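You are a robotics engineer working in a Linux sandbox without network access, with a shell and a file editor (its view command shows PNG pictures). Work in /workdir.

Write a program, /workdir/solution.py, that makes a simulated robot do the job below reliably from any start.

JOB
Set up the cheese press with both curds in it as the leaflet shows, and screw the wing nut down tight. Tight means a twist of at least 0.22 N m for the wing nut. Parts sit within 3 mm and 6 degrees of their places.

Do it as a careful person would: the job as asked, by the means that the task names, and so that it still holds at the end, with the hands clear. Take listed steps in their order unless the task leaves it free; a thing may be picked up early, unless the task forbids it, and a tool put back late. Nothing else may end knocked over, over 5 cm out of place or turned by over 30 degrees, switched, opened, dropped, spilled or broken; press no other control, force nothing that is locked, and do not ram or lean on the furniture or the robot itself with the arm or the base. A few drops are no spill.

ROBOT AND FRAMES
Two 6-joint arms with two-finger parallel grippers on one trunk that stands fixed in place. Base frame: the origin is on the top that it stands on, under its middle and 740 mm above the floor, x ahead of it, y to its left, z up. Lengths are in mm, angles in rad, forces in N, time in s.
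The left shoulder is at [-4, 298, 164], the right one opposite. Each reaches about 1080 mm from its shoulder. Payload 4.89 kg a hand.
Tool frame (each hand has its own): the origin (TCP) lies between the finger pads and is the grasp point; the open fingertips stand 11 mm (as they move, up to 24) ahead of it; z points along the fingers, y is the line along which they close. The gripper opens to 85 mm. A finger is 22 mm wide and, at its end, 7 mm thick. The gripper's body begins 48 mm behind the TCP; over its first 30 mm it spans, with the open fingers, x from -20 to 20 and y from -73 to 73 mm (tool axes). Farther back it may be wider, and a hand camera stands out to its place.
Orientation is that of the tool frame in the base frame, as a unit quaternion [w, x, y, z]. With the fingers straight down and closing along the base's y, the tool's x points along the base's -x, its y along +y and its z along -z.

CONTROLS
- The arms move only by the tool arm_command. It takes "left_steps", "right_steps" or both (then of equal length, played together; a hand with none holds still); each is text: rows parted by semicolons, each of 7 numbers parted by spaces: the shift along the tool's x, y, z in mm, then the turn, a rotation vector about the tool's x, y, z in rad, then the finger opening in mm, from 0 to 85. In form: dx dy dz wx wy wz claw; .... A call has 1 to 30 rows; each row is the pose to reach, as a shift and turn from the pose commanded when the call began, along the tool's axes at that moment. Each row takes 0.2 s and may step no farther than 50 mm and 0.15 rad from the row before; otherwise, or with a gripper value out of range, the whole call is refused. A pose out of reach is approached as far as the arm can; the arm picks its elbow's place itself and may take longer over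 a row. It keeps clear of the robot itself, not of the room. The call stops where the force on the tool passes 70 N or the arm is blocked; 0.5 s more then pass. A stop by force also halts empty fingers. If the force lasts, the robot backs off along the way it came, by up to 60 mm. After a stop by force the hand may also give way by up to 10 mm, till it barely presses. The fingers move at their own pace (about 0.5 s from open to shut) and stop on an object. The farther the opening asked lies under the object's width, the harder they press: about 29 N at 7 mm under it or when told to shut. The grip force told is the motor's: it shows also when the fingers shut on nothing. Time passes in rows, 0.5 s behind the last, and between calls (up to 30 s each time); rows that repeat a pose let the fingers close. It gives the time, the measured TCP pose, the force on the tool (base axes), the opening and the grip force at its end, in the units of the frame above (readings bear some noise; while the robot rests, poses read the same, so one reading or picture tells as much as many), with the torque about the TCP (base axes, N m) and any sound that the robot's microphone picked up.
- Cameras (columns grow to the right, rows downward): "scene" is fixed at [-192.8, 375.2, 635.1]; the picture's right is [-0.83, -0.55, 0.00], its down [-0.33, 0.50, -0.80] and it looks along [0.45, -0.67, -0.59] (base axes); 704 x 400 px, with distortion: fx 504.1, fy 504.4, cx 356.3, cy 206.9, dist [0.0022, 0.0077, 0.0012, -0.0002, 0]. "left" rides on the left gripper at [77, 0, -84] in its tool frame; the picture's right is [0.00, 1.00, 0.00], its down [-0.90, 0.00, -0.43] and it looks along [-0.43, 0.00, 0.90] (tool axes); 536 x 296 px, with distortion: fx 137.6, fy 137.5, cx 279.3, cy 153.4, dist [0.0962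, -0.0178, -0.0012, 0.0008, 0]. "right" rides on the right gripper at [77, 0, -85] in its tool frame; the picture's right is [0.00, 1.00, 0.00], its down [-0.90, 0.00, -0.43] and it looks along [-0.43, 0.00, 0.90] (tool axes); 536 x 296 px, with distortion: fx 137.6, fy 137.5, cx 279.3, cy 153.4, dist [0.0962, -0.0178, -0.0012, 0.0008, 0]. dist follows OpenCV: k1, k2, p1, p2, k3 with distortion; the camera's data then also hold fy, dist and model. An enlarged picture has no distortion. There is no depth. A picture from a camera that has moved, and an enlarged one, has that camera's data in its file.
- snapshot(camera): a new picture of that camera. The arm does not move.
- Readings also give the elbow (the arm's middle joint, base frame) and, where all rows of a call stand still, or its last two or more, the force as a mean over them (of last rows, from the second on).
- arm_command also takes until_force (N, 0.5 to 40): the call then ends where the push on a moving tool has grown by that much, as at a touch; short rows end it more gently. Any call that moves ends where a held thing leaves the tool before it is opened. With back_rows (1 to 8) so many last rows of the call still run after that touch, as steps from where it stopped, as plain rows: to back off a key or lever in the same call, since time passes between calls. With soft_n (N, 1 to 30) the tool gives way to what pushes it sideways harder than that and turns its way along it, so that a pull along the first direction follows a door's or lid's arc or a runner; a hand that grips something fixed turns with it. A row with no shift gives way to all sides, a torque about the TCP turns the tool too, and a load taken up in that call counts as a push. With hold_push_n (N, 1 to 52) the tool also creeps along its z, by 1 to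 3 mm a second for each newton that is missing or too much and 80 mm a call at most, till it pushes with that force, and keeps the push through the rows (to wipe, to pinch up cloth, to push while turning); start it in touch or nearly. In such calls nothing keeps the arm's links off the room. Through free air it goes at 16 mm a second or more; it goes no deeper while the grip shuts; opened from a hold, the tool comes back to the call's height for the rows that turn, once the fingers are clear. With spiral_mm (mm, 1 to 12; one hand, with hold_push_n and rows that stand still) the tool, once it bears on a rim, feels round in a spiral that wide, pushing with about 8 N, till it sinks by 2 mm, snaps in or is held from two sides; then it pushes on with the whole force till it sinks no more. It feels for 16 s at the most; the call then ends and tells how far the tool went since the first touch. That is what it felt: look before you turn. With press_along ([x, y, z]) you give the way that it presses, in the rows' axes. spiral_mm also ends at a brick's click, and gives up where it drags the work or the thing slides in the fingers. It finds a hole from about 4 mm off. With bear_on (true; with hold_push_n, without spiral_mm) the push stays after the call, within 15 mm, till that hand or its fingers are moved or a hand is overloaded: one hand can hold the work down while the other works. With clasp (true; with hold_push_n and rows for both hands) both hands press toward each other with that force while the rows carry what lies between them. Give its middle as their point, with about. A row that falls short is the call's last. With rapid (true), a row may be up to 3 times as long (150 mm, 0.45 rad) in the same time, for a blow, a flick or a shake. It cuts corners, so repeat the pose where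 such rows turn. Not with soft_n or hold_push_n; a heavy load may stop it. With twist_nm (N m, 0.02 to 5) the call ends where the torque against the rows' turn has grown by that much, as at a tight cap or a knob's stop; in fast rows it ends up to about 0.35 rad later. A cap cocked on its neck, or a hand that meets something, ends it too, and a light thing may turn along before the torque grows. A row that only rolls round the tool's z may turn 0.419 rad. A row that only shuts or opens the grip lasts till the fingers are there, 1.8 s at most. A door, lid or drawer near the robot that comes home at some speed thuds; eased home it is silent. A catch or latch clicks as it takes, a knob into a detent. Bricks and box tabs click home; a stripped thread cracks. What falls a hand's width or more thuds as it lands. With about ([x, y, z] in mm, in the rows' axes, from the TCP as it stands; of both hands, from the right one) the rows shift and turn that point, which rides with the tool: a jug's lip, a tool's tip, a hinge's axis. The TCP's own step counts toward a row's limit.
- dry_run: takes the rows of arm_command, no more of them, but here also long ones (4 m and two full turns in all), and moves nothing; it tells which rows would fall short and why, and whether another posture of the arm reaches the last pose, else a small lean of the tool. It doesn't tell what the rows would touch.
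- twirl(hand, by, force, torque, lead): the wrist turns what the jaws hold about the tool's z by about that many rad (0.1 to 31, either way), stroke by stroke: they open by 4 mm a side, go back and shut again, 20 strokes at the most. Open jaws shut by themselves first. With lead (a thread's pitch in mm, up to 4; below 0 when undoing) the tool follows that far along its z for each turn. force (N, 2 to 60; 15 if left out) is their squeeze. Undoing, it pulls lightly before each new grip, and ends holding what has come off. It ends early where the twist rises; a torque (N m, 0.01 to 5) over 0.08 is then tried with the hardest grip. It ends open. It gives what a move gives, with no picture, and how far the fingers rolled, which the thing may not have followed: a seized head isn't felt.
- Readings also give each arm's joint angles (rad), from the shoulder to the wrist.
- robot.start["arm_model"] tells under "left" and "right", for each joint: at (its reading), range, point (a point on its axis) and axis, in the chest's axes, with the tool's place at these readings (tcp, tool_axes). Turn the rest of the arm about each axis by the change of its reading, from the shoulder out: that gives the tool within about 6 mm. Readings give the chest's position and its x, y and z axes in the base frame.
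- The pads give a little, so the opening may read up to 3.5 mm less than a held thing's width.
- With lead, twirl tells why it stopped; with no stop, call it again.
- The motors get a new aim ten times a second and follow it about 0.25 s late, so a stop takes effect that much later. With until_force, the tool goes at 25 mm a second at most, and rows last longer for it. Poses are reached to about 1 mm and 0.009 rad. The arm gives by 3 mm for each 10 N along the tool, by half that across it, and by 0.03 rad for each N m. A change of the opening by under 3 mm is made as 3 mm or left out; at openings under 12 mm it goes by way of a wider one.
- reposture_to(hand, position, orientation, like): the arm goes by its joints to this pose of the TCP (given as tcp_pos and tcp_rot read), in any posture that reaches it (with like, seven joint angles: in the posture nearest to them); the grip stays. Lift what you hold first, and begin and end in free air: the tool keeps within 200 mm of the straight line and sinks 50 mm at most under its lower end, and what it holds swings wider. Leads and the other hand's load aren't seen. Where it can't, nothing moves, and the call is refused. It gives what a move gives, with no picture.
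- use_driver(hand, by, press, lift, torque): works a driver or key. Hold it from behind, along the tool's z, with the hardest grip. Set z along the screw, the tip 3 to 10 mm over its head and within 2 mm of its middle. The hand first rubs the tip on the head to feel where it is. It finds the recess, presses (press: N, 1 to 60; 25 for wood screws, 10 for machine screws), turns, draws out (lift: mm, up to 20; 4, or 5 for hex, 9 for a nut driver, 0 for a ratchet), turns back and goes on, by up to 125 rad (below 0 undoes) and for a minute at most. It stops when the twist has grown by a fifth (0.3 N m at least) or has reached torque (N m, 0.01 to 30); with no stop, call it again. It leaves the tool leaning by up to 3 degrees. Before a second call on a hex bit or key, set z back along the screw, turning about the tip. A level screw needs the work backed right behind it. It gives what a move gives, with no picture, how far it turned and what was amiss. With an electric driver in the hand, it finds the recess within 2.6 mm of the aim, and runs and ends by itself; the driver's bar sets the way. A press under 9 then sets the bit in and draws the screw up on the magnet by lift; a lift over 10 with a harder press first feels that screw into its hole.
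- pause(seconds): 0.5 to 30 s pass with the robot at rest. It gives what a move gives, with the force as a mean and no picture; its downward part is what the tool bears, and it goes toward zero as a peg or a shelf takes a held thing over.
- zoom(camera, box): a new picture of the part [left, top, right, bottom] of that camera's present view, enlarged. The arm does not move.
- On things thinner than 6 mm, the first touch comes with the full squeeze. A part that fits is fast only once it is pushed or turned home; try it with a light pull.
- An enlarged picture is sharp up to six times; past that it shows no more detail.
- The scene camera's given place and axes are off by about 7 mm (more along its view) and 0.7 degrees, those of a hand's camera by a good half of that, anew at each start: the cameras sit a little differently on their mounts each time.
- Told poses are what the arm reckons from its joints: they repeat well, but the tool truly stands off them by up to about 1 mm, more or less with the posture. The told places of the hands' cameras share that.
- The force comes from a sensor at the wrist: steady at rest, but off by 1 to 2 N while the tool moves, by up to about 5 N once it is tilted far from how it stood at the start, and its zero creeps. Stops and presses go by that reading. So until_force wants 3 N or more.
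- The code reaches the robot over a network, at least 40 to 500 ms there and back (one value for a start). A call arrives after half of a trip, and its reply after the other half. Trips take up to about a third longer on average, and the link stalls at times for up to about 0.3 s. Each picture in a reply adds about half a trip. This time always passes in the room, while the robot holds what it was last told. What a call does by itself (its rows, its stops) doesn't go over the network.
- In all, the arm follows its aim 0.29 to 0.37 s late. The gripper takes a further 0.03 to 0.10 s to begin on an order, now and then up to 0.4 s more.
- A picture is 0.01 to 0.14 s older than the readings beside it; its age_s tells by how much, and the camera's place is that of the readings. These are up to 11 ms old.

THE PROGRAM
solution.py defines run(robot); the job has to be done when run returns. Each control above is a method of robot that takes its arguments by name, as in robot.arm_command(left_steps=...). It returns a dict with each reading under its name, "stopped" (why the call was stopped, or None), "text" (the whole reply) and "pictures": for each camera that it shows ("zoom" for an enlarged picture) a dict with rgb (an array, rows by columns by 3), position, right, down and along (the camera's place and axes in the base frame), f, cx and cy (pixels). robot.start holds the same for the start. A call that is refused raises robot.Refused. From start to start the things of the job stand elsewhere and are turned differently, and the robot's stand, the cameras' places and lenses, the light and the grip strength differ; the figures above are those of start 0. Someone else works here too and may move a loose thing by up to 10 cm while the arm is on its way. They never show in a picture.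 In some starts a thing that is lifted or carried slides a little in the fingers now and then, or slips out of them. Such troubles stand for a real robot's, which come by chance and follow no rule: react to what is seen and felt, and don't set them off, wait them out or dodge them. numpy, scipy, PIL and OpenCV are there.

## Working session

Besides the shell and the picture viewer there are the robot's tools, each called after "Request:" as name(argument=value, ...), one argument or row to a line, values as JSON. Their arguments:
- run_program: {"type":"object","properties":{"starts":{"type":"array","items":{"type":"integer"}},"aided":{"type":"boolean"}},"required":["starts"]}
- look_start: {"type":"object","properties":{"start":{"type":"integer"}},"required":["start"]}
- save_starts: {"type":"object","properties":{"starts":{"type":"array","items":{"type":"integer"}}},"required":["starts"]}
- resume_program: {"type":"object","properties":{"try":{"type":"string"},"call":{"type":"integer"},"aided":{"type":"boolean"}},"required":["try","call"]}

Start 0 reads:
t: 0.0
left_tcp_pos: [561.5, 6.3, 332.8]
left_tcp_rot: [0.0, -0.001, 1.0, 0.0]
left_force: [0.0, 0.0, 0.0]
left_wrist_torque: [0.0, 0.0, 0.0]
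left_grip_width: 85.3
left_grip_force: 0.1
left_joint angles: [0.482, 0.346, 0.0, 1.197, 1.545, 1.571, 0.483]
left_elbow: [184.0, 347.1, 563.8]
right_tcp_pos: [343.4, -724.8, 293.4]
right_tcp_rot: [0.0, 0.0, 1.0, 0.0]
right_force: [0.0, 0.0, 0.0]
right_wrist_torque: [0.0, 0.0, 0.0]
right_grip_width: 85.3
right_grip_force: 0.1
right_joint angles: [-1.15, -0.227, 0.0, 1.908, 1.681, 1.571, -1.15]
right_elbow: [27.0, -330.1, 578.1]
chest position: [0.1, -0.0, 164.0]
chest axes: [[1.0, 0.0, 0.0], [0.0, 1.0, 0.0], [0.0, 0.0, 1.0]]
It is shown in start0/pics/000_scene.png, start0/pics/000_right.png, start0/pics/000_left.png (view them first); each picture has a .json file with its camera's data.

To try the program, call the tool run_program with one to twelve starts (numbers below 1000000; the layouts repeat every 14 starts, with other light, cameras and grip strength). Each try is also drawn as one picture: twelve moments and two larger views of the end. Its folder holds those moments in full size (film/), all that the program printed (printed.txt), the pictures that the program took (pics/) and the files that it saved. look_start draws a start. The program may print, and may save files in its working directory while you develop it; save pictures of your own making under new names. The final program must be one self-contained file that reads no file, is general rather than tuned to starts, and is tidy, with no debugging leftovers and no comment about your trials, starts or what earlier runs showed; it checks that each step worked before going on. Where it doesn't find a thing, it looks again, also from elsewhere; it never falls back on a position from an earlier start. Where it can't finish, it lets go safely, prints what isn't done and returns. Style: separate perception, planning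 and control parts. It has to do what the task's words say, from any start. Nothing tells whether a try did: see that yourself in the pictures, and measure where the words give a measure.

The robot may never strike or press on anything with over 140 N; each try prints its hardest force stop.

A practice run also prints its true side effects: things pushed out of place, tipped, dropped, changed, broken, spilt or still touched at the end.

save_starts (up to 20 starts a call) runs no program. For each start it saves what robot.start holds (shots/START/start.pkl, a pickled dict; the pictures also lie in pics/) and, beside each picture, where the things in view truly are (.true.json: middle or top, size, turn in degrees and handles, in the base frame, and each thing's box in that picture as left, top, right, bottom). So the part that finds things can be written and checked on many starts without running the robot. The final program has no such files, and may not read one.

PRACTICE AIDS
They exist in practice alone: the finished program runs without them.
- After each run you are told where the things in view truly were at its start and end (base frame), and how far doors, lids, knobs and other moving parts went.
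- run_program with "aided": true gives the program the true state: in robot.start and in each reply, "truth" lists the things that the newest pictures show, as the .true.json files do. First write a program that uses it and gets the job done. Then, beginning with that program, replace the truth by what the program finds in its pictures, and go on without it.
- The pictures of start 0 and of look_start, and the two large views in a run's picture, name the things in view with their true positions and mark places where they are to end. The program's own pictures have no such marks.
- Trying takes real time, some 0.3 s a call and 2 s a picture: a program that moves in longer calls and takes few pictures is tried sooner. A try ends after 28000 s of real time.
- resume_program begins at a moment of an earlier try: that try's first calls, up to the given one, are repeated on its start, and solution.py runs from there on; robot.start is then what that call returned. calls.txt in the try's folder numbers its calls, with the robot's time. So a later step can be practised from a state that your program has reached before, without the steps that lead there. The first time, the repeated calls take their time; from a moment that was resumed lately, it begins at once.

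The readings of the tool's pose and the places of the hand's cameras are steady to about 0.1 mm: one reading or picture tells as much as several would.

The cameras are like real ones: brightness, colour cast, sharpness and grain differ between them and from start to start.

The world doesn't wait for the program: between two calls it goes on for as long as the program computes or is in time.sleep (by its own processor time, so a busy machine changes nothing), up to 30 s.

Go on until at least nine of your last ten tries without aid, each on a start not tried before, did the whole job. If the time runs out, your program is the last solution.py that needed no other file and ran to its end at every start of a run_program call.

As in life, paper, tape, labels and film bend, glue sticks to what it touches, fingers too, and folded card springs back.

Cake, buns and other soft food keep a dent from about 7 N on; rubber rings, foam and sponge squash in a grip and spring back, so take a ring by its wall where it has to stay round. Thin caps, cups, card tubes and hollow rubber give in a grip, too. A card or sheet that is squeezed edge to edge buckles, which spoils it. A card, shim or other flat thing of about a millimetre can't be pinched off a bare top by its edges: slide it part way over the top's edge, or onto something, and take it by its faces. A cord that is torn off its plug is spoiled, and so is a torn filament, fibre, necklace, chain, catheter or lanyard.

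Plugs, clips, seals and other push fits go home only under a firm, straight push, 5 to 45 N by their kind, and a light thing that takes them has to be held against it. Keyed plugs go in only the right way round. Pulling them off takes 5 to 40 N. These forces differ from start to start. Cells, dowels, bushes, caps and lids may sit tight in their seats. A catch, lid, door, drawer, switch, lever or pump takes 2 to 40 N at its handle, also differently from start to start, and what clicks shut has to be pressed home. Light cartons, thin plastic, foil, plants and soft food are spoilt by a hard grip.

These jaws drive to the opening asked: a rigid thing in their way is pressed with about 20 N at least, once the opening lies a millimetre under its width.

```bash
cd /workdir; ls -laR . | head -60; nproc; free -g; python3 -V
```

```text
.:
total 16
drwxr-xr-x  4 agent agent 4096 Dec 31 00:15 .
drwxr-xr-x 22 root  root  4096 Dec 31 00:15 ..
drwxr-xr-x  2 agent agent 4096 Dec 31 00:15 pics
drwxr-xr-x  3 agent agent 4096 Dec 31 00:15 start0

./pics:
total 8
drwxr-xr-x 2 agent agent 4096 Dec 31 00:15 .
drwxr-xr-x 4 agent agent 4096 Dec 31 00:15 ..

./start0:
total 12
drwxr-xr-x 3 agent agent 4096 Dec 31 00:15 .
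drwxr-xr-x 4 agent agent 4096 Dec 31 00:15 ..
drwxr-xr-x 2 agent agent 4096 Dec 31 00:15 pics

./start0/pics:
total 856
drwxr-xr-x 2 agent agent   4096 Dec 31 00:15 .
drwxr-xr-x 3 agent agent   4096 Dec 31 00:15 ..
-rw-r--r-- 1 agent agent    266 Jan  1  1970 000_left.json
-rw-r--r-- 1 agent agent 231010 Jan  1  1970 000_left.png
-rw-r--r-- 1 agent agent    270 Jan  1  1970 000_right.json
-rw-r--r-- 1 agent agent 229918 Jan  1  1970 000_right.png
-rw-r--r-- 1 agent agent    275 Jan  1  1970 000_scene.json
-rw-r--r-- 1 agent agent 386807 Jan  1  1970 000_scene.png
2
               total        used        free      shared  buff/cache   available
Mem:               3           0           3           0           0           3
Swap:              0           0           0
Python 3.13.15
```

View /workdir/start0/pics/000_scene.png

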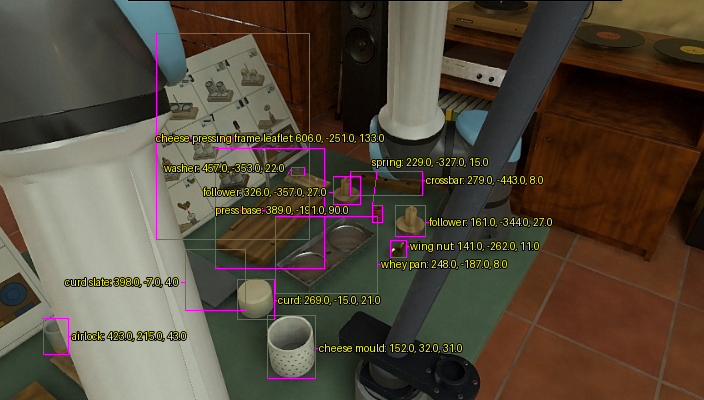

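View /workdir/start0/pics/000_left.png

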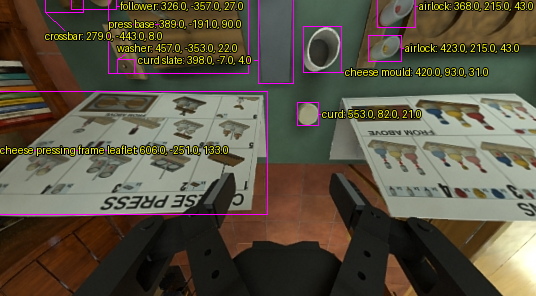

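View /workdir/start0/pics/000_right.png

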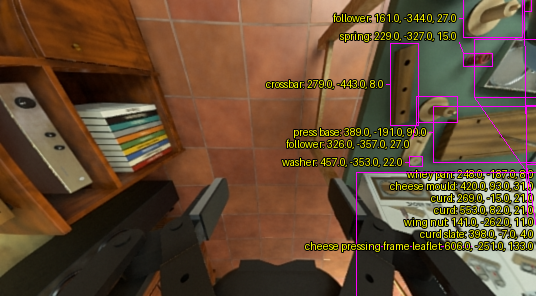

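Request:
save_starts(
  starts=[0,1,2,3,4,5,6,7,8,9,10,11,12,13],
)

```text
shots/0: start.pkl, pics/000_scene.true.json, pics/000_right.true.json, pics/000_left.true.json
shots/1: start.pkl, pics/000_scene.true.json, pics/000_right.true.json, pics/000_left.true.json
shots/2: start.pkl, pics/000_scene.true.json, pics/000_right.true.json, pics/000_left.true.json
shots/3: start.pkl, pics/000_scene.true.json, pics/000_right.true.json, pics/000_left.true.json
shots/4: start.pkl, pics/000_scene.true.json, pics/000_right.true.json, pics/000_left.true.json
shots/5: start.pkl, pics/000_scene.true.json, pics/000_right.true.json, pics/000_left.true.json
shots/6: start.pkl, pics/000_scene.true.json, pics/000_right.true.json, pics/000_left.true.json
shots/7: start.pkl, pics/000_scene.true.json, pics/000_right.true.json, pics/000_left.true.json
shots/8: start.pkl, pics/000_scene.true.json, pics/000_right.true.json, pics/000_left.true.json
shots/9: start.pkl, pics/000_scene.true.json, pics/000_right.true.json, pics/000_left.true.json
shots/10: start.pkl, pics/000_scene.true.json, pics/000_right.true.json, pics/000_left.true.json
shots/11: start.pkl, pics/000_scene.true.json, pics/000_right.true.json, pics/000_left.true.json
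shots/12: start.pkl, pics/000_scene.true.json, pics/000_right.true.json, pics/000_left.true.json
shots/13: start.pkl, pics/000_scene.true.json, pics/000_right.true.json, pics/000_left.true.json
```

```bash
cd /workdir; cat start0/pics/*.json; echo; ls -R shots | head -40; python3 -c "
import cv2, scipy, numpy, PIL; print(cv2.__version__, scipy.__version__, numpy.__version__, PIL.__version__)"; pip list 2>/dev/null
```

```text
{"position": [484.3, 6.8, 416.3], "right": [-0.0018, 1.0, -0.0004], "down": [0.9028, 0.0018, 0.43], "along": [0.43, 0.0004, -0.9028], "f": 137.6, "cx": 279.3, "cy": 153.4, "fy": 137.5, "dist": [0.0962, -0.0178, -0.0012, 0.0008, 0], "model": "radial", "age_s": 0.027}{"position": [266.1, -725.0, 376.8], "right": [-0.0005, 1.0, 0.0001], "down": [0.903, 0.0005, 0.4296], "along": [0.4296, 0.0003, -0.903], "f": 137.6, "cx": 279.3, "cy": 153.4, "fy": 137.5, "dist": [0.0962, -0.0178, -0.0012, 0.0008, 0], "model": "radial", "age_s": 0.022}{"position": [-192.8, 375.2, 635.1], "right": [-0.8324, -0.5542, 0.0], "down": [-0.3297, 0.4952, -0.8038], "along": [0.4454, -0.6691, -0.5949], "f": 504.1, "cx": 356.3, "cy": 206.9, "fy": 504.4, "dist": [0.0022, 0.0077, 0.0012, -0.0002, 0], "model": "radial", "age_s": 0.032}
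shots:
0
1
10
11
12
13
2
3
4
5
6
7
8
9

shots/0:
pics
start.pkl

shots/0/pics:
000_left.json
000_left.png
000_left.true.json
000_right.json
000_right.png
000_right.true.json
000_scene.json
000_scene.png
000_scene.true.json

shots/1:
pics
start.pkl

shots/1/pics:
000_left.json
000_left.png
000_left.true.json
000_right.json
4.12.0 1.16.1 2.3.5 12.3.0
```

```bash
cd /workdir; cat shots/0/pics/000_scene.true.json; echo; python3 -c "
import pickle
d=pickle.load(open('shots/0/start.pkl','rb'))
for k,v in d.items():
    if k=='pictures':
        for c,p in v.items(): print(c,{a:(b.shape if hasattr(b,'shape') and b.ndim>1 else b) for a,b in p.items()})
    else: print(k,v)
"
```

```text
{"time_s": 0.0, "things": [{"name": "press base", "centre": [389.0, -191.0, 90.0], "size": [220.0, 110.0, 180.0], "yaw": -82.0, "tilt": 0, "foot_top_z": [0.0, 180.0], "box": [215, 148, 324, 268]}, {"name": "whey pan", "centre": [248.0, -187.0, 8.0], "size": [188.0, 84.0, 16.0], "yaw": 84.0, "tilt": 0, "foot_top_z": [0.0, 16.0], "box": [275, 216, 377, 293]}, {"name": "cheese mould", "centre": [420.0, 93.0, 31.0], "size": [65.0, 65.0, 62.0], "yaw": -56.0, "tilt": 0, "foot_top_z": [0.0, 62.0]}, {"name": "curd", "centre": [269.0, -15.0, 21.0], "size": [55.0, 55.0, 42.0], "yaw": 11.0, "tilt": 0, "foot_top_z": [0.0, 42.0], "box": [237, 279, 274, 319]}, {"name": "follower", "centre": [161.0, -344.0, 27.0], "size": [57.0, 57.0, 54.0], "yaw": 130.0, "tilt": 0, "foot_top_z": [0.0, 54.0], "box": [395, 205, 425, 236]}, {"name": "cheese mould", "centre": [152.0, 32.0, 31.0], "size": [65.0, 65.0, 62.0], "yaw": -52.0, "tilt": 0, "foot_top_z": [0.0, 62.0], "box": [267, 315, 315, 378]}, {"name": "curd", "centre": [553.0, 82.0, 21.0], "size": [55.0, 55.0, 42.0], "yaw": 159.0, "tilt": 0, "foot_top_z": [0.0, 42.0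]}, {"name": "follower", "centre": [326.0, -357.0, 27.0], "size": [57.0, 57.0, 54.0], "yaw": -87.0, "tilt": 0, "foot_top_z": [0.0, 54.0], "box": [333, 176, 360, 204]}, {"name": "crossbar", "centre": [279.0, -443.0, 8.0], "size": [160.0, 30.0, 16.0], "yaw": 18.0, "tilt": 0, "foot_top_z": [0.0, 16.0], "box": [350, 171, 422, 195]}, {"name": "spring", "centre": [229.0, -327.0, 15.0], "size": [20.0, 19.0, 30.0], "yaw": -24.0, "tilt": 0, "foot_top_z": [0.0, 30.0], "box": [372, 205, 382, 222]}, {"name": "washer", "centre": [457.0, -353.0, 22.0], "size": [28.0, 27.0, 4.0], "yaw": -89.0, "tilt": 0, "foot_top_z": [20.0, 24.0], "box": [291, 167, 304, 175]}, {"name": "wing nut", "centre": [141.0, -262.0, 11.0], "size": [44.0, 18.0, 22.0], "yaw": -98.0, "tilt": 0, "foot_top_z": [0.0, 22.0], "box": [390, 240, 406, 257]}, {"name": "cheese pressing frame leaflet", "centre": [606.0, -251.0, 133.0], "size": [420.0, 193.0, 265.0], "yaw": -89.0, "tilt": 0, "foot_top_z": [0.0, 265.0], "box": [156, 33, 309, 239]}, {"name": "curd slate", "centre": [398.0, -7.0, 4.0], "size": [72.0, 156.0, 8.0], "yaw": -90.0, "tilt": 0, "foot_top_z": [0.0, 8.0], "box": [185, 249, 245, 310]}, {"name": "airlock", "centre": [423.0, 215.0, 43.0], "size": [32.0, 32.0, 70.0], "yaw": -90.0, "tilt": 0, "foot_top_z": [8.0, 78.0], "box": [43, 318, 68, 354]}, {"name": "airlock", "centre": [368.0, 215.0, 43.0], "size": [32.0, 32.0, 70.0], "yaw": -90.0, "tilt": 0, "foot_top_z": [8.0, 78.0]}]}
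stopped None
text t: 0.0
left_tcp_pos: [561.5, 6.3, 332.8]
left_tcp_rot: [0.0, -0.001, 1.0, 0.0]
left_force: [0.0, 0.0, 0.0]
left_wrist_torque: [0.0, 0.0, 0.0]
left_grip_width: 85.3
left_grip_force: 0.1
left_joint angles: [0.482, 0.346, 0.0, 1.197, 1.545, 1.571, 0.483]
left_elbow: [184.0, 347.1, 563.8]
right_tcp_pos: [343.4, -724.8, 293.4]
right_tcp_rot: [0.0, 0.0, 1.0, 0.0]
right_force: [0.0, 0.0, 0.0]
right_wrist_torque: [0.0, 0.0, 0.0]
right_grip_width: 85.3
right_grip_force: 0.1
right_joint angles: [-1.15, -0.227, 0.0, 1.908, 1.681, 1.571, -1.15]
right_elbow: [27.0, -330.1, 578.1]
chest position: [0.1, -0.0, 164.0]
chest axes: [[1.0, 0.0, 0.0], [0.0, 1.0, 0.0], [0.0, 0.0, 1.0]]
t 0.0
left_tcp_pos [561.5, 6.3, 332.8]
left_tcp_rot [0.0, -0.001, 1.0, 0.0]
left_force [0.0, 0.0, 0.0]
left_wrist_torque [0.0, 0.0, 0.0]
left_grip_width 85.3
left_grip_force 0.1
left_joint angles [0.482, 0.346, 0.0, 1.197, 1.545, 1.571, 0.483]
left_elbow [184.0, 347.1, 563.8]
right_tcp_pos [343.4, -724.8, 293.4]
right_tcp_rot [0.0, 0.0, 1.0, 0.0]
right_force [0.0, 0.0, 0.0]
right_wrist_torque [0.0, 0.0, 0.0]
right_grip_width 85.3
right_grip_force 0.1
right_joint angles [-1.15, -0.227, 0.0, 1.908, 1.681, 1.571, -1.15]
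right_elbow [27.0, -330.1, 578.1]
chest position [0.1, -0.0, 164.0]
chest axes [[1.0, 0.0, 0.0], [0.0, 1.0, 0.0], [0.0, 0.0, 1.0]]
scene {'position': array([-192.8,  375.2,  635.1]), 'right': array([-0.8324, -0.5542,  0.    ]), 'down': array([-0.3297,  0.4952, -0.8038]), 'along': array([ 0.4454, -0.6691, -0.5949]), 'f': 504.1, 'cx': 356.3, 'cy': 206.9, 'fy': 504.4, 'dist': array([ 0.0022,  0.0077,  0.0012, -0.0002,  0.    ]), 'model': 'radial', 'age_s': 0.032, 'rgb': (400, 704, 3)}
right {'position': array([ 266.1, -725. ,  376.8]), 'right': array([-5.e-04,  1.e+00,  1.e-04]), 'down': array([9.030e-01, 5.000e-04, 4.296e-01]), 'along': array([ 4.296e-01,  3.000e-04, -9.030e-01]), 'f': 137.6, 'cx': 279.3, 'cy': 153.4, 'fy': 137.5, 'dist': array([ 0.0962, -0.0178, -0.0012,  0.0008,  0.    ]), 'model': 'radial', 'age_s': 0.022, 'rgb': (296, 536, 3)}
left {'position': array([484.3,   6.8, 416.3]), 'right': array([-1.8e-03,  1.0e+00, -4.0e-04]), 'down': array([0.9028, 0.0018, 0.43  ]), 'along': array([ 4.300e-01,  4.000e-04, -9.028e-01]), 'f': 137.6, 'cx': 279.3, 'cy': 153.4, 'fy': 137.5, 'dist': array([ 0.0962, -0.0178, -0.0012,  0.0008,  0.    ]), 'model': 'radial', 'age_s': 0.027, 'rgb': (296, 536, 3)}
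arm_model {'left': {'at': [0.48223, 0.34592, 0.0, 1.19747, 1.54409, 1.57062, 0.48328], 'range': [[-2.96706, 2.96706], [-1.65806, 1.95477], [0.0, 0.0], [0.03491, 2.86234], [-1.15192, 4.76475], [-2.96706, 2.96706], [-3.05433, 3.05433]], 'point': [[60.0, 420.0, 0.0], [-4.0, 297.7, 0.0], [-4.0, 297.7, 0.0], [184.4, 347.0, 399.9], [531.5, 165.2, 410.6], [472.6, 52.7, 410.6], [561.3, 6.3, 310.7]], 'axis': [[0.0, 0.0, -1.0], [0.4638, 0.8859, 0.0], [0.0, 0.0, 0.0], [0.4638, 0.8859, 0.0], [-0.4638, -0.8859, 0.0], [0.8859, -0.4638, 0.0009], [-0.0007, 0.0005, 1.0]], 'slides': [False, False, False, False, False, False, False], 'tcp': [561.4, 6.2, 168.7], 'tool_axes': [[-1.0, -0.001, -0.0007], [-0.001, 1.0, -0.0005], [0.0007, -0.0005, -1.0]]}, 'right': {'at': [-1.14982, -0.22689, 0.0, 1.90695, 1.68005, 1.5708, -1.15], 'range': [[-2.96706, 2.96706], [-1.65806, 1.95477], [0.0, 0.0], [0.03491, 2.86234], [-1.15192, 4.76475], [-2.96706, 2.96706], [-3.05433, 3.05433]], 'point': [[60.0, -420.0, 0.0], [186.0, -363.6, 0.0], [186.0, -363.6, 0.0], [27.3, -329.9, 414.1], [186.5, -685.5, 371.4], [302.5, -633.6, 371.4], [343.3, -724.9, 271.4]], 'axis': [[0.0, 0.0, 1.0], [0.9127, 0.4086, 0.0], [0.0, 0.0, 0.0], [0.9127, 0.4086, 0.0], [-0.9127, -0.4086, 0.0], [-0.4086, 0.9127, 0.0001], [0.0, 0.0001, -1.0]], 'slides': [False, False, False, False, False, False, False], 'tcp': [343.3, -724.9, 129.3], 'tool_axes': [[-1.0, 0.0, 0.0], [0.0, 1.0, 0.0001], [0.0, 0.0001, -1.0]]}}
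```

View /workdir/shots/0/pics/000_scene.png

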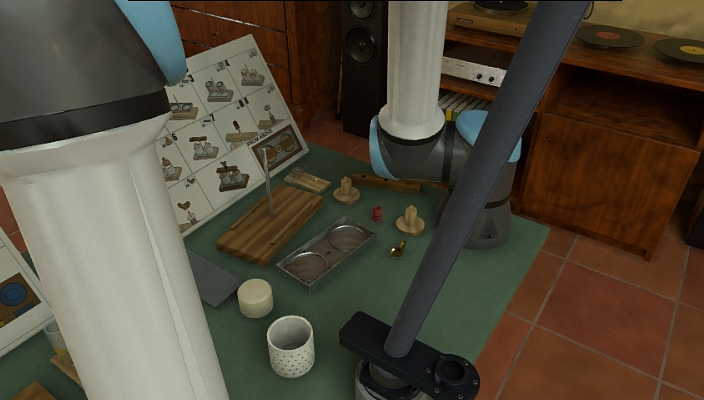

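```bash
cd /workdir; mkdir -p dev; cat > dev/lay.py <<'E'
import json,pickle,numpy as np,cv2
ims=[]
for s in range(14):
    d=pickle.load(open(f'shots/{s}/start.pkl','rb'))
    print('=== start',s,d['left_tcp_pos'],d['left_tcp_rot'],d['right_tcp_pos'],d['right_tcp_rot'],d['chest position'],d['pictures']['scene']['position'])
    seen={}
    for c in ['scene','left','right']:
        for t in json.load(open(f'shots/{s}/pics/000_{c}.true.json'))['things']:
            seen[(t['name'],tuple(t['centre']))]=t
    for k,t in sorted(seen.items()):
        print('  ',t['name'],t['centre'],t['size'],t['yaw'],t['tilt'],t['foot_top_z'],{a:b for a,b in t.items() if a not in('name','centre','size','yaw','tilt','foot_top_z','box')} or '')
    ims.append(cv2.imread(f'shots/{s}/pics/000_scene.png'))
ims+= [np.zeros_like(ims[0])]*2
for k in range(0,16,4):
    cv2.imwrite(f'dev/scenes{k//4}.png',np.vstack([np.hstack(ims[k:k+2]),np.hstack(ims[k+2:k+4])]))
E
python3 dev/lay.py
```

```text
=== start 0 [561.5, 6.3, 332.8] [0.0, -0.001, 1.0, 0.0] [343.4, -724.8, 293.4] [0.0, 0.0, 1.0, 0.0] [0.1, -0.0, 164.0] [-192.8  375.2  635.1]
   airlock [368.0, 215.0, 43.0] [32.0, 32.0, 70.0] -90.0 0 [8.0, 78.0] 
   airlock [423.0, 215.0, 43.0] [32.0, 32.0, 70.0] -90.0 0 [8.0, 78.0] 
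   cheese mould [152.0, 32.0, 31.0] [65.0, 65.0, 62.0] -52.0 0 [0.0, 62.0] 
   cheese mould [420.0, 93.0, 31.0] [65.0, 65.0, 62.0] -56.0 0 [0.0, 62.0] 
   cheese pressing frame leaflet [606.0, -251.0, 133.0] [420.0, 193.0, 265.0] -89.0 0 [0.0, 265.0] 
   crossbar [279.0, -443.0, 8.0] [160.0, 30.0, 16.0] 18.0 0 [0.0, 16.0] 
   curd [269.0, -15.0, 21.0] [55.0, 55.0, 42.0] 11.0 0 [0.0, 42.0] 
   curd [553.0, 82.0, 21.0] [55.0, 55.0, 42.0] 159.0 0 [0.0, 42.0] 
   curd slate [398.0, -7.0, 4.0] [72.0, 156.0, 8.0] -90.0 0 [0.0, 8.0] 
   follower [161.0, -344.0, 27.0] [57.0, 57.0, 54.0] 130.0 0 [0.0, 54.0] 
   follower [326.0, -357.0, 27.0] [57.0, 57.0, 54.0] -87.0 0 [0.0, 54.0] 
   press base [389.0, -191.0, 90.0] [220.0, 110.0, 180.0] -82.0 0 [0.0, 180.0] 
   spring [229.0, -327.0, 15.0] [20.0, 19.0, 30.0] -24.0 0 [0.0, 30.0] 
   washer [457.0, -353.0, 22.0] [28.0, 27.0, 4.0] -89.0 0 [20.0, 24.0] 
   whey pan [248.0, -187.0, 8.0] [188.0, 84.0, 16.0] 84.0 0 [0.0, 16.0] 
   wing nut [141.0, -262.0, 11.0] [44.0, 18.0, 22.0] -98.0 0 [0.0, 22.0] 
=== start 1 [556.3, 73.8, 337.0] [0.0, 0.0, 1.0, 0.0] [343.3, -716.3, 296.3] [0.001, 0.0, 1.0, 0.0] [0.0, 0.2, 164.1] [-87.1 194.9 909.4]
   airlock [368.0, 215.0, 43.0] [32.0, 32.0, 70.0] -90.0 0 [8.0, 78.0] 
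   airlock [423.0, 215.0, 43.0] [32.0, 32.0, 70.0] -90.0 0 [8.0, 78.0] 
   cheese mould [79.0, -113.0, 31.0] [65.0, 65.0, 62.0] -143.0 0 [0.0, 62.0] 
   cheese mould [335.0, 123.0, 31.0] [65.0, 65.0, 62.0] 151.0 0 [0.0, 62.0] 
   cheese pressing frame leaflet [612.0, -225.0, 133.0] [420.0, 193.0, 265.0] -89.0 0 [0.0, 265.0] 
   crossbar [375.0, -444.0, 8.0] [160.0, 30.0, 16.0] 164.0 0 [0.0, 16.0] 
   curd [196.0, 92.0, 21.0] [55.0, 55.0, 42.0] 166.0 0 [0.0, 42.0] 
   curd [454.0, 77.0, 25.0] [55.0, 55.0, 42.0] 157.0 10 [-2.0, 52.0] 
   curd slate [407.0, 3.0, 4.0] [72.0, 156.0, 8.0] -77.0 0 [0.0, 8.0] 
   follower [121.0, -269.0, 27.0] [57.0, 57.0, 54.0] 126.0 0 [0.0, 54.0] 
   follower [226.0, -449.0, 27.0] [57.0, 57.0, 54.0] 84.0 0 [0.0, 54.0] 
   press base [392.0, -194.0, 90.0] [220.0, 110.0, 180.0] 65.0 0 [0.0, 180.0] 
   spring [240.0, -329.0, 15.0] [20.0, 19.0, 30.0] -162.0 0 [0.0, 30.0] 
   washer [455.0, -365.0, 22.0] [28.0, 27.0, 4.0] -89.0 0 [20.0, 24.0] 
   whey pan [236.0, -195.0, 8.0] [188.0, 84.0, 16.0] -91.0 0 [0.0, 16.0] 
   wing nut [239.0, -375.0, 11.0] [44.0, 18.0, 22.0] -7.0 0 [0.0, 22.0] 
=== start 2 [465.1, 95.7, 353.3] [0.0, 0.0, 1.0, 0.0] [585.7, -529.5, 302.0] [0.001, 0.0, 1.0, 0.0] [-0.2, 0.1, 164.1] [ -3.9 240.9 893.2]
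   airlock [313.0, 215.0, 43.0] [32.0, 32.0, 70.0] -90.0 0 [8.0, 78.0] 
   airlock [368.0, 215.0, 43.0] [32.0, 32.0, 70.0] -90.0 0 [8.0, 78.0] 
   airlock [423.0, 215.0, 43.0] [32.0, 32.0, 70.0] -90.0 0 [8.0, 78.0] 
   cheese mould [139.0, 99.0, 31.0] [65.0, 65.0, 62.0] -142.0 0 [0.0, 62.0] 
   cheese mould [251.0, 35.0, 31.0] [65.0, 65.0, 62.0] 47.0 0 [0.0, 62.0] 
   cheese pressing frame leaflet [604.0, -239.0, 133.0] [420.0, 193.0, 265.0] -89.0 0 [0.0, 265.0] 
   crossbar [337.0, -443.0, 8.0] [160.0, 30.0, 16.0] 15.0 0 [0.0, 16.0] 
   curd [360.0, 90.0, 21.0] [55.0, 55.0, 42.0] -12.0 0 [0.0, 42.0] 
   curd [509.0, 93.0, 21.0] [55.0, 55.0, 42.0] -140.0 0 [0.0, 42.0] 
   curd slate [398.0, -7.0, 4.0] [72.0, 156.0, 8.0] -90.0 0 [0.0, 8.0] 
   follower [293.0, -358.0, 27.0] [57.0, 57.0, 54.0] -90.0 0 [0.0, 54.0] 
   press base [387.0, -189.0, 90.0] [220.0, 110.0, 180.0] -106.0 0 [0.0, 180.0] 
   spring [467.0, -418.0, 15.0] [20.0, 19.0, 30.0] 7.0 0 [0.0, 30.0] 
   washer [444.0, -361.0, 22.0] [28.0, 27.0, 4.0] -96.0 0 [20.0, 24.0] 
   whey pan [127.0, -206.0, 8.0] [188.0, 84.0, 16.0] 69.0 0 [0.0, 16.0] 
   wing nut [227.0, -263.0, 11.0] [44.0, 18.0, 22.0] 86.0 0 [0.0, 22.0] 
=== start 3 [558.2, 48.7, 312.9] [0.0, 0.001, 1.0, 0.0] [549.2, -401.5, 278.4] [0.0, 0.0, 1.0, 0.0] [-0.2, 0.1, 164.1] [ 143.2 -779.2  744.7]
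   airlock [423.0, 215.0, 43.0] [32.0, 32.0, 70.0] -90.0 0 [8.0, 78.0] 
   cheese mould [133.0, -48.0, 31.0] [65.0, 65.0, 62.0] 24.0 0 [0.0, 62.0] 
   cheese mould [239.0, 106.0, 31.0] [65.0, 65.0, 62.0] 41.0 0 [0.0, 62.0] 
   cheese pressing frame leaflet [612.0, -237.0, 133.0] [420.0, 193.0, 265.0] -90.0 0 [0.0, 265.0] 
   crossbar [403.0, -451.0, 8.0] [160.0, 30.0, 16.0] 9.0 0 [0.0, 16.0] 
   curd [339.0, 80.0, 25.0] [55.0, 55.0, 42.0] -91.0 10 [-1.0, 51.0] 
   curd [462.0, -5.0, 29.0] [55.0, 55.0, 42.0] 152.0 0 [8.0, 50.0] 
   curd slate [394.0, 12.0, 4.0] [72.0, 156.0, 8.0] -97.0 0 [0.0, 8.0] 
   follower [186.0, -377.0, 27.0] [57.0, 57.0, 54.0] 155.0 0 [0.0, 54.0] 
   follower [307.0, -373.0, 27.0] [57.0, 57.0, 54.0] -178.0 0 [0.0, 54.0] 
   peg block [438.0, -372.0, 13.0] [100.0, 44.0, 26.0] 12.0 0 [0.0, 26.0] 
   press base [340.0, -196.0, 90.0] [220.0, 110.0, 180.0] -96.0 0 [0.0, 180.0] 
   spring [479.0, -143.0, 15.0] [20.0, 19.0, 30.0] 25.0 0 [0.0, 30.0] 
   washer [463.0, -367.0, 22.0] [28.0, 27.0, 4.0] -78.0 0 [20.0, 24.0] 
   whey pan [142.0, -195.0, 8.0] [188.0, 84.0, 16.0] 13.0 0 [0.0, 16.0] 
   wing nut [449.0, -271.0, 11.0] [44.0, 18.0, 22.0] -4.0 0 [0.0, 22.0] 
=== start 4 [466.2, -91.1, 273.4] [0.0, -0.001, 1.0, 0.0] [206.9, -924.5, 284.0] [0.0, 0.0, 1.0, 0.0] [-0.2, 0.1, 164.1] [ 52.9  77.5 868.4]
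   airlock [313.0, 15.0, 43.0] [32.0, 32.0, 70.0] -90.0 0 [8.0, 78.0] 
   airlock [368.0, 15.0, 43.0] [32.0, 32.0, 70.0] -90.0 0 [8.0, 78.0] 
   airlock [423.0, 15.0, 43.0] [32.0, 32.0, 70.0] -90.0 0 [8.0, 78.0] 
   cheese mould [120.0, -281.0, 31.0] [65.0, 65.0, 62.0] -58.0 0 [0.0, 62.0] 
   cheese mould [334.0, -92.0, 31.0] [65.0, 65.0, 62.0] -92.0 0 [0.0, 62.0] 
   crossbar [367.0, -665.0, 8.0] [160.0, 30.0, 16.0] -11.0 0 [0.0, 16.0] 
   curd [247.0, -201.0, 21.0] [55.0, 55.0, 42.0] -117.0 0 [0.0, 42.0] 
   curd [445.0, -105.0, 21.0] [55.0, 55.0, 42.0] 88.0 0 [0.0, 42.0] 
   curd slate [398.0, -207.0, 4.0] [72.0, 156.0, 8.0] -90.0 0 [0.0, 8.0] 
   follower [193.0, -566.0, 27.0] [57.0, 57.0, 54.0] -95.0 0 [0.0, 54.0] 
   follower [317.0, -565.0, 27.0] [57.0, 57.0, 54.0] 11.0 0 [0.0, 54.0] 
   press base [399.0, -382.0, 90.0] [220.0, 110.0, 180.0] -86.0 0 [0.0, 180.0] 
   spring [398.0, -606.0, 15.0] [20.0, 19.0, 30.0] 41.0 0 [0.0, 30.0] 
   washer [448.0, -561.0, 22.0] [28.0, 27.0, 4.0] -96.0 0 [20.0, 24.0] 
   whey pan [235.0, -421.0, 8.0] [188.0, 84.0, 16.0] -89.0 0 [0.0, 16.0] 
   wing nut [110.0, -579.0, 11.0] [44.0, 18.0, 22.0] -91.0 0 [0.0, 22.0] 
=== start 5 [638.8, 102.4, 253.5] [0.0, 0.001, 1.0, 0.0] [511.4, -429.7, 332.4] [0.0, 0.0, 1.0, 0.0] [-0.1, 0.1, 163.9] [  31.9 -741.   721.6]
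   airlock [423.0, 215.0, 43.0] [32.0, 32.0, 70.0] -90.0 0 [8.0, 78.0] 
   cheese mould [182.0, 109.0, 31.0] [65.0, 65.0, 62.0] 72.0 0 [0.0, 62.0] 
   cheese mould [184.0, 4.0, 31.0] [65.0, 65.0, 62.0] -21.0 0 [0.0, 62.0] 
   cheese pressing frame leaflet [606.0, -222.0, 133.0] [420.0, 193.0, 265.0] -90.0 0 [0.0, 265.0] 
   cider flagons leaflet [612.0, 385.0, 133.0] [420.0, 193.0, 265.0] -90.0 0 [0.0, 265.0] 
   crossbar [329.0, -432.0, 8.0] [160.0, 30.0, 16.0] -5.0 0 [0.0, 16.0] 
   curd [366.0, 8.0, 29.0] [55.0, 55.0, 42.0] 6.0 0 [8.0, 50.0] 
   curd [445.0, 111.0, 21.0] [55.0, 55.0, 42.0] 100.0 0 [0.0, 42.0] 
   follower [182.0, -347.0, 27.0] [57.0, 57.0, 54.0] -8.0 0 [0.0, 54.0] 
   follower [270.0, -346.0, 27.0] [57.0, 57.0, 54.0] 1.0 0 [0.0, 54.0] 
   peg block [436.0, -357.0, 13.0] [100.0, 44.0, 26.0] -19.0 0 [0.0, 26.0] 
   press base [396.0, -180.0, 90.0] [220.0, 110.0, 180.0] -101.0 0 [0.0, 180.0] 
   spring [350.0, -327.0, 15.0] [20.0, 19.0, 30.0] 135.0 0 [0.0, 30.0] 
   washer [460.0, -366.0, 22.0] [28.0, 27.0, 4.0] -109.0 0 [20.0, 24.0] 
   whey pan [180.0, -189.0, 8.0] [188.0, 84.0, 16.0] 161.0 0 [0.0, 16.0] 
   wing nut [208.0, -471.0, 11.0] [44.0, 18.0, 22.0] -31.0 0 [0.0, 22.0] 
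=== start 6 [535.8, 166.5, 336.3] [0.0, 0.0, 1.0, 0.0] [547.5, -426.1, 258.4] [0.0, 0.0, 1.0, 0.0] [-0.0, -0.0, 164.1] [ -69.8 -809.5  688.7]
   airlock [313.0, 215.0, 43.0] [32.0, 32.0, 70.0] -90.0 0 [8.0, 78.0] 
   airlock [368.0, 215.0, 43.0] [32.0, 32.0, 70.0] -90.0 0 [8.0, 78.0] 
   airlock [423.0, 215.0, 43.0] [32.0, 32.0, 70.0] -90.0 0 [8.0, 78.0] 
   cheese mould [261.0, -123.0, 31.0] [65.0, 65.0, 62.0] -119.0 0 [0.0, 62.0] 
   cheese pressing frame leaflet [615.0, -247.0, 133.0] [420.0, 193.0, 265.0] -90.0 0 [0.0, 265.0] 
   cider flagons leaflet [612.0, 385.0, 133.0] [420.0, 193.0, 265.0] -90.0 0 [0.0, 265.0] 
   crossbar [421.0, -438.0, 8.0] [160.0, 30.0, 16.0] 171.0 0 [0.0, 16.0] 
   curd [319.0, 80.0, 21.0] [55.0, 55.0, 42.0] -89.0 0 [0.0, 42.0] 
   curd [520.0, 46.0, 21.0] [55.0, 55.0, 42.0] -150.0 0 [0.0, 42.0] 
   follower [8.0, -302.0, 27.0] [57.0, 57.0, 54.0] 16.0 0 [0.0, 54.0] 
   peg block [427.0, -362.0, 13.0] [100.0, 44.0, 26.0] 2.0 0 [0.0, 26.0] 
   press base [391.0, -192.0, 90.0] [220.0, 110.0, 180.0] -92.0 0 [0.0, 180.0] 
   spring [484.0, -87.0, 15.0] [20.0, 19.0, 30.0] -115.0 0 [0.0, 30.0] 
   washer [453.0, -361.0, 22.0] [28.0, 27.0, 4.0] -88.0 0 [20.0, 24.0] 
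   whey pan [262.0, -296.0, 8.0] [188.0, 84.0, 16.0] 97.0 0 [0.0, 16.0] 
   wing nut [273.0, -454.0, 11.0] [44.0, 18.0, 22.0] -50.0 0 [0.0, 22.0] 
=== start 7 [387.4, -30.5, 352.7] [0.0, 0.0, 1.0, 0.0] [379.6, -461.7, 279.2] [0.0, 0.0, 1.0, 0.001] [-0.1, -0.2, 164.1] [ 23.7 175.2 869.1]
   airlock [368.0, 115.0, 43.0] [32.0, 32.0, 70.0] -90.0 0 [8.0, 78.0] 
   airlock [423.0, 115.0, 43.0] [32.0, 32.0, 70.0] -90.0 0 [8.0, 78.0] 
   cheese mould [82.0, -273.0, 31.0] [65.0, 65.0, 62.0] 3.0 0 [0.0, 62.0] 
   cheese mould [290.0, -9.0, 31.0] [65.0, 65.0, 62.0] -112.0 0 [0.0, 62.0] 
   cheese pressing frame leaflet [606.0, -303.0, 133.0] [420.0, 193.0, 265.0] -90.0 0 [0.0, 265.0] 
   crossbar [373.0, -557.0, 8.0] [160.0, 30.0, 16.0] -1.0 0 [0.0, 16.0] 
   curd [265.0, -122.0, 21.0] [55.0, 55.0, 42.0] 94.0 0 [0.0, 42.0] 
   curd [451.0, 21.0, 21.0] [55.0, 55.0, 42.0] -157.0 0 [0.0, 42.0] 
   follower [162.0, -490.0, 27.0] [57.0, 57.0, 54.0] -62.0 0 [0.0, 54.0] 
   follower [258.0, -442.0, 27.0] [57.0, 57.0, 54.0] 87.0 0 [0.0, 54.0] 
   peg block [363.0, -472.0, 13.0] [100.0, 44.0, 26.0] 19.0 0 [0.0, 26.0] 
   press base [368.0, -287.0, 90.0] [220.0, 110.0, 180.0] -90.0 0 [0.0, 180.0] 
   spring [459.0, -182.0, 15.0] [20.0, 19.0, 30.0] -112.0 0 [0.0, 30.0] 
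   washer [388.0, -464.0, 22.0] [28.0, 27.0, 4.0] -71.0 0 [20.0, 24.0] 
   whey pan [234.0, -287.0, 8.0] [188.0, 84.0, 16.0] 101.0 0 [0.0, 16.0] 
   wing nut [235.0, -559.0, 11.0] [44.0, 18.0, 22.0] -124.0 0 [0.0, 22.0] 
=== start 8 [535.6, 167.0, 269.2] [0.0, 0.0, 1.0, 0.0] [544.3, -362.4, 251.2] [0.001, -0.001, 1.0, 0.0] [-0.2, 0.1, 163.9] [-71.2 206.7 881.7]
   airlock [368.0, 215.0, 43.0] [32.0, 32.0, 70.0] -90.0 0 [8.0, 78.0] 
   airlock [423.0, 215.0, 43.0] [32.0, 32.0, 70.0] -90.0 0 [8.0, 78.0] 
   cheese mould [103.0, 34.0, 31.0] [65.0, 65.0, 62.0] -14.0 0 [0.0, 62.0] 
   cheese mould [248.0, -12.0, 31.0] [65.0, 65.0, 62.0] 22.0 0 [0.0, 62.0] 
   cheese pressing frame leaflet [605.0, -252.0, 133.0] [420.0, 193.0, 265.0] -89.0 0 [0.0, 265.0] 
   cider flagons leaflet [612.0, 385.0, 133.0] [420.0, 193.0, 265.0] -90.0 0 [0.0, 265.0] 
   crossbar [392.0, -448.0, 8.0] [160.0, 30.0, 16.0] -160.0 0 [0.0, 16.0] 
   curd [275.0, 106.0, 21.0] [55.0, 55.0, 42.0] -6.0 0 [0.0, 42.0] 
   curd [362.0, 97.0, 21.0] [55.0, 55.0, 42.0] -103.0 0 [0.0, 42.0] 
   follower [169.0, -304.0, 27.0] [57.0, 57.0, 54.0] -88.0 0 [0.0, 54.0] 
   follower [259.0, -352.0, 27.0] [57.0, 57.0, 54.0] 54.0 0 [0.0, 54.0] 
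   peg block [413.0, -363.0, 13.0] [100.0, 44.0, 26.0] -2.0 0 [0.0, 26.0] 
   press base [402.0, -208.0, 90.0] [220.0, 110.0, 180.0] -84.0 0 [0.0, 180.0] 
   spring [449.0, -56.0, 23.0] [20.0, 19.0, 30.0] 68.0 0 [8.0, 38.0] 
   washer [439.0, -364.0, 22.0] [28.0, 27.0, 4.0] -92.0 0 [20.0, 24.0] 
   whey pan [136.0, -180.0, 8.0] [188.0, 84.0, 16.0] -10.0 0 [0.0, 16.0] 
=== start 9 [560.2, 30.4, 344.1] [0.0, 0.0, 1.0, 0.0] [505.6, -474.6, 341.8] [0.0, 0.0, 1.0, 0.0] [0.1, -0.1, 163.9] [  64.9  -73.2 1056.5]
   airlock [423.0, 215.0, 43.0] [32.0, 32.0, 70.0] -90.0 0 [8.0, 78.0] 
   cheese mould [143.0, 61.0, 31.0] [65.0, 65.0, 62.0] 161.0 0 [0.0, 62.0] 
   cheese mould [268.0, 84.0, 31.0] [65.0, 65.0, 62.0] -83.0 0 [0.0, 62.0] 
   cheese pressing frame leaflet [612.0, -237.0, 133.0] [420.0, 193.0, 265.0] -90.0 0 [0.0, 265.0] 
   crossbar [346.0, -463.0, 8.0] [160.0, 30.0, 16.0] 173.0 0 [0.0, 16.0] 
   curd [247.0, -32.0, 21.0] [55.0, 55.0, 42.0] 67.0 0 [0.0, 42.0] 
   curd [415.0, 109.0, 21.0] [55.0, 55.0, 42.0] 141.0 0 [0.0, 42.0] 
   curd slate [398.0, -7.0, 4.0] [72.0, 156.0, 8.0] -90.0 0 [0.0, 8.0] 
   follower [209.0, -366.0, 27.0] [57.0, 57.0, 54.0] 158.0 0 [0.0, 54.0] 
   follower [319.0, -381.0, 27.0] [57.0, 57.0, 54.0] -79.0 0 [0.0, 54.0] 
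   peg block [422.0, -360.0, 13.0] [100.0, 44.0, 26.0] -5.0 0 [0.0, 26.0] 
   press base [367.0, -182.0, 90.0] [220.0, 110.0, 180.0] -95.0 0 [0.0, 180.0] 
   spring [153.0, -234.0, 15.0] [20.0, 19.0, 30.0] 13.0 0 [0.0, 30.0] 
   washer [448.0, -362.0, 22.0] [28.0, 27.0, 4.0] -95.0 0 [20.0, 24.0] 
   whey pan [230.0, -200.0, 8.0] [188.0, 84.0, 16.0] -92.0 0 [0.0, 16.0] 
   wing nut [480.0, -476.0, 11.0] [44.0, 18.0, 22.0] 8.0 0 [0.0, 22.0] 
=== start 10 [475.1, -6.9, 299.1] [0.0, 0.0, 1.0, 0.0] [213.6, -913.4, 261.6] [-0.001, 0.0, 1.0, 0.0] [-0.0, 0.1, 163.9] [-91.2 150.9 888.2]
   airlock [313.0, 165.0, 43.0] [32.0, 32.0, 70.0] -90.0 0 [8.0, 78.0] 
   airlock [368.0, 165.0, 43.0] [32.0, 32.0, 70.0] -90.0 0 [8.0, 78.0] 
   airlock [423.0, 165.0, 43.0] [32.0, 32.0, 70.0] -90.0 0 [8.0, 78.0] 
   cheese mould [130.0, 14.0, 31.0] [65.0, 65.0, 62.0] 164.0 0 [0.0, 62.0] 
   cheese mould [309.0, 73.0, 31.0] [65.0, 65.0, 62.0] -27.0 0 [0.0, 62.0] 
   crossbar [354.0, -516.0, 8.0] [160.0, 30.0, 16.0] -2.0 0 [0.0, 16.0] 
   curd [238.0, -82.0, 21.0] [55.0, 55.0, 42.0] -178.0 0 [0.0, 42.0] 
   curd [574.0, -2.0, 21.0] [55.0, 55.0, 42.0] -53.0 0 [0.0, 42.0] 
   curd slate [398.0, -57.0, 4.0] [72.0, 156.0, 8.0] -90.0 0 [0.0, 8.0] 
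   follower [135.0, -257.0, 27.0] [57.0, 57.0, 54.0] -28.0 0 [0.0, 54.0] 
   follower [189.0, -409.0, 27.0] [57.0, 57.0, 54.0] 131.0 0 [0.0, 54.0] 
   press base [411.0, -253.0, 90.0] [220.0, 110.0, 180.0] -102.0 0 [0.0, 180.0] 
   spring [321.0, -469.0, 9.0] [20.0, 19.0, 30.0] 156.0 90 [-4.0, 23.0] 
   washer [393.0, -423.0, 22.0] [28.0, 27.0, 4.0] -92.0 0 [20.0, 24.0] 
   whey pan [245.0, -231.0, 8.0] [188.0, 84.0, 16.0] -99.0 0 [0.0, 16.0] 
   wing nut [152.0, -514.0, 11.0] [44.0, 18.0, 22.0] 144.0 0 [0.0, 22.0] 
=== start 11 [559.6, 43.8, 252.0] [0.0, 0.0, 1.0, 0.0] [610.0, -464.1, 354.5] [0.001, 0.001, 1.0, 0.0] [-0.2, -0.1, 164.0] [ -228.1 -1096.8   805.8]
   airlock [368.0, 215.0, 43.0] [32.0, 32.0, 70.0] -90.0 0 [8.0, 78.0] 
   airlock [423.0, 215.0, 43.0] [32.0, 32.0, 70.0] -90.0 0 [8.0, 78.0] 
   airlock stand [368.0, 215.0, 15.0] [44.0, 160.0, 30.0] -90.0 0 [0.0, 30.0] 
   cheese mould [210.0, 130.0, 31.0] [65.0, 65.0, 62.0] 47.0 0 [0.0, 62.0] 
   cheese mould [348.0, 107.0, 31.0] [65.0, 65.0, 62.0] -87.0 0 [0.0, 62.0] 
   cheese pressing frame leaflet [612.0, -254.0, 133.0] [420.0, 193.0, 265.0] -91.0 0 [0.0, 265.0] 
   cider flagons leaflet [612.0, 385.0, 133.0] [420.0, 193.0, 265.0] -90.0 0 [0.0, 265.0] 
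   crossbar [345.0, -449.0, 8.0] [160.0, 30.0, 16.0] 4.0 0 [0.0, 16.0] 
   curd [433.0, 86.0, 21.0] [55.0, 55.0, 42.0] -108.0 0 [0.0, 42.0] 
   curd slate [398.0, -7.0, 4.0] [72.0, 156.0, 8.0] -90.0 0 [0.0, 8.0] 
   follower [239.0, -367.0, 27.0] [57.0, 57.0, 54.0] 118.0 0 [0.0, 54.0] 
   press base [412.0, -184.0, 90.0] [220.0, 110.0, 180.0] -86.0 0 [0.0, 180.0] 
   spring [311.0, -322.0, 15.0] [20.0, 19.0, 30.0] 35.0 0 [0.0, 30.0] 
   washer [468.0, -352.0, 22.0] [28.0, 27.0, 4.0] -101.0 0 [20.0, 24.0] 
   whey pan [121.0, -120.0, 8.0] [188.0, 84.0, 16.0] -4.0 0 [0.0, 16.0] 
   wing nut [256.0, -261.0, 11.0] [44.0, 18.0, 22.0] -117.0 0 [0.0, 22.0] 
=== start 12 [548.2, 120.2, 263.7] [0.0, 0.0, 1.0, 0.0] [511.0, -306.6, 316.9] [0.0, 0.0, 1.0, 0.0] [-0.1, -0.0, 164.0] [ -28.7  -13.2 1022.6]
   airlock [368.0, 215.0, 43.0] [32.0, 32.0, 70.0] -90.0 0 [8.0, 78.0] 
   airlock [423.0, 215.0, 43.0] [32.0, 32.0, 70.0] -90.0 0 [8.0, 78.0] 
   airlock stand [368.0, 215.0, 15.0] [44.0, 160.0, 30.0] -90.0 0 [0.0, 30.0] 
   cheese mould [251.0, 86.0, 31.0] [65.0, 65.0, 62.0] 126.0 0 [0.0, 62.0] 
   cheese mould [361.0, 132.0, 31.0] [65.0, 65.0, 62.0] -84.0 0 [0.0, 62.0] 
   cheese pressing frame leaflet [609.0, -238.0, 133.0] [420.0, 193.0, 265.0] -89.0 0 [0.0, 265.0] 
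   crossbar [398.0, -451.0, 8.0] [160.0, 30.0, 16.0] 3.0 0 [0.0, 16.0] 
   curd [141.0, 136.0, 21.0] [55.0, 55.0, 42.0] 74.0 0 [0.0, 42.0] 
   curd [462.0, 0.0, 29.0] [55.0, 55.0, 42.0] -178.0 0 [8.0, 50.0] 
   curd slate [412.0, -3.0, 4.0] [72.0, 156.0, 8.0] -95.0 0 [0.0, 8.0] 
   follower [224.0, -337.0, 27.0] [57.0, 57.0, 54.0] 0.0 0 [0.0, 54.0] 
   press base [368.0, -187.0, 90.0] [220.0, 110.0, 180.0] -90.0 0 [0.0, 180.0] 
   spring [464.0, -125.0, 15.0] [20.0, 19.0, 30.0] 37.0 0 [0.0, 30.0] 
   washer [444.0, -362.0, 22.0] [28.0, 27.0, 4.0] -78.0 0 [20.0, 24.0] 
   whey pan [192.0, -157.0, 8.0] [188.0, 84.0, 16.0] -162.0 0 [0.0, 16.0] 
   wing nut [278.0, -458.0, 11.0] [44.0, 18.0, 22.0] -48.0 0 [0.0, 22.0] 
=== start 13 [554.0, 87.5, 320.9] [0.0, 0.0, 1.0, 0.0] [633.2, -451.6, 306.2] [0.001, 0.002, 1.0, 0.001] [0.2, 0.3, 163.9] [ -309.6 -1276.2  1205.3]
   airlock [368.0, 215.0, 43.0] [32.0, 32.0, 70.0] -90.0 0 [8.0, 78.0] 
   airlock [423.0, 215.0, 43.0] [32.0, 32.0, 70.0] -90.0 0 [8.0, 78.0] 
   cheese mould [286.0, -275.0, 31.0] [65.0, 65.0, 62.0] 168.0 0 [0.0, 62.0] 
   cheese mould [318.0, 131.0, 31.0] [65.0, 65.0, 62.0] -67.0 0 [0.0, 62.0] 
   cheese pressing frame leaflet [612.0, -237.0, 133.0] [420.0, 193.0, 265.0] -90.0 0 [0.0, 265.0] 
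   crossbar [226.0, -445.0, 8.0] [160.0, 30.0, 16.0] -9.0 0 [0.0, 16.0] 
   curd [418.0, 6.0, 29.0] [55.0, 55.0, 42.0] -177.0 0 [8.0, 50.0] 
   curd [543.0, 44.0, 21.0] [55.0, 55.0, 42.0] 109.0 0 [0.0, 42.0] 
   curd slate [398.0, -7.0, 4.0] [72.0, 156.0, 8.0] -90.0 0 [0.0, 8.0] 
   follower [293.0, -367.0, 27.0] [57.0, 57.0, 54.0] -85.0 0 [0.0, 54.0] 
   peg block [442.0, -339.0, 13.0] [100.0, 44.0, 26.0] 13.0 0 [0.0, 26.0] 
   press base [432.0, -172.0, 90.0] [220.0, 110.0, 180.0] 84.0 0 [0.0, 180.0] 
   spring [391.0, -418.0, 15.0] [20.0, 19.0, 30.0] -33.0 0 [0.0, 30.0] 
   washer [467.0, -333.0, 22.0] [28.0, 27.0, 4.0] -77.0 0 [20.0, 24.0] 
   whey pan [107.0, -166.0, 8.0] [188.0, 84.0, 16.0] 174.0 0 [0.0, 16.0] 
   wing nut [474.0, -458.0, 11.0] [44.0, 18.0, 22.0] -67.0 0 [0.0, 22.0] 
```

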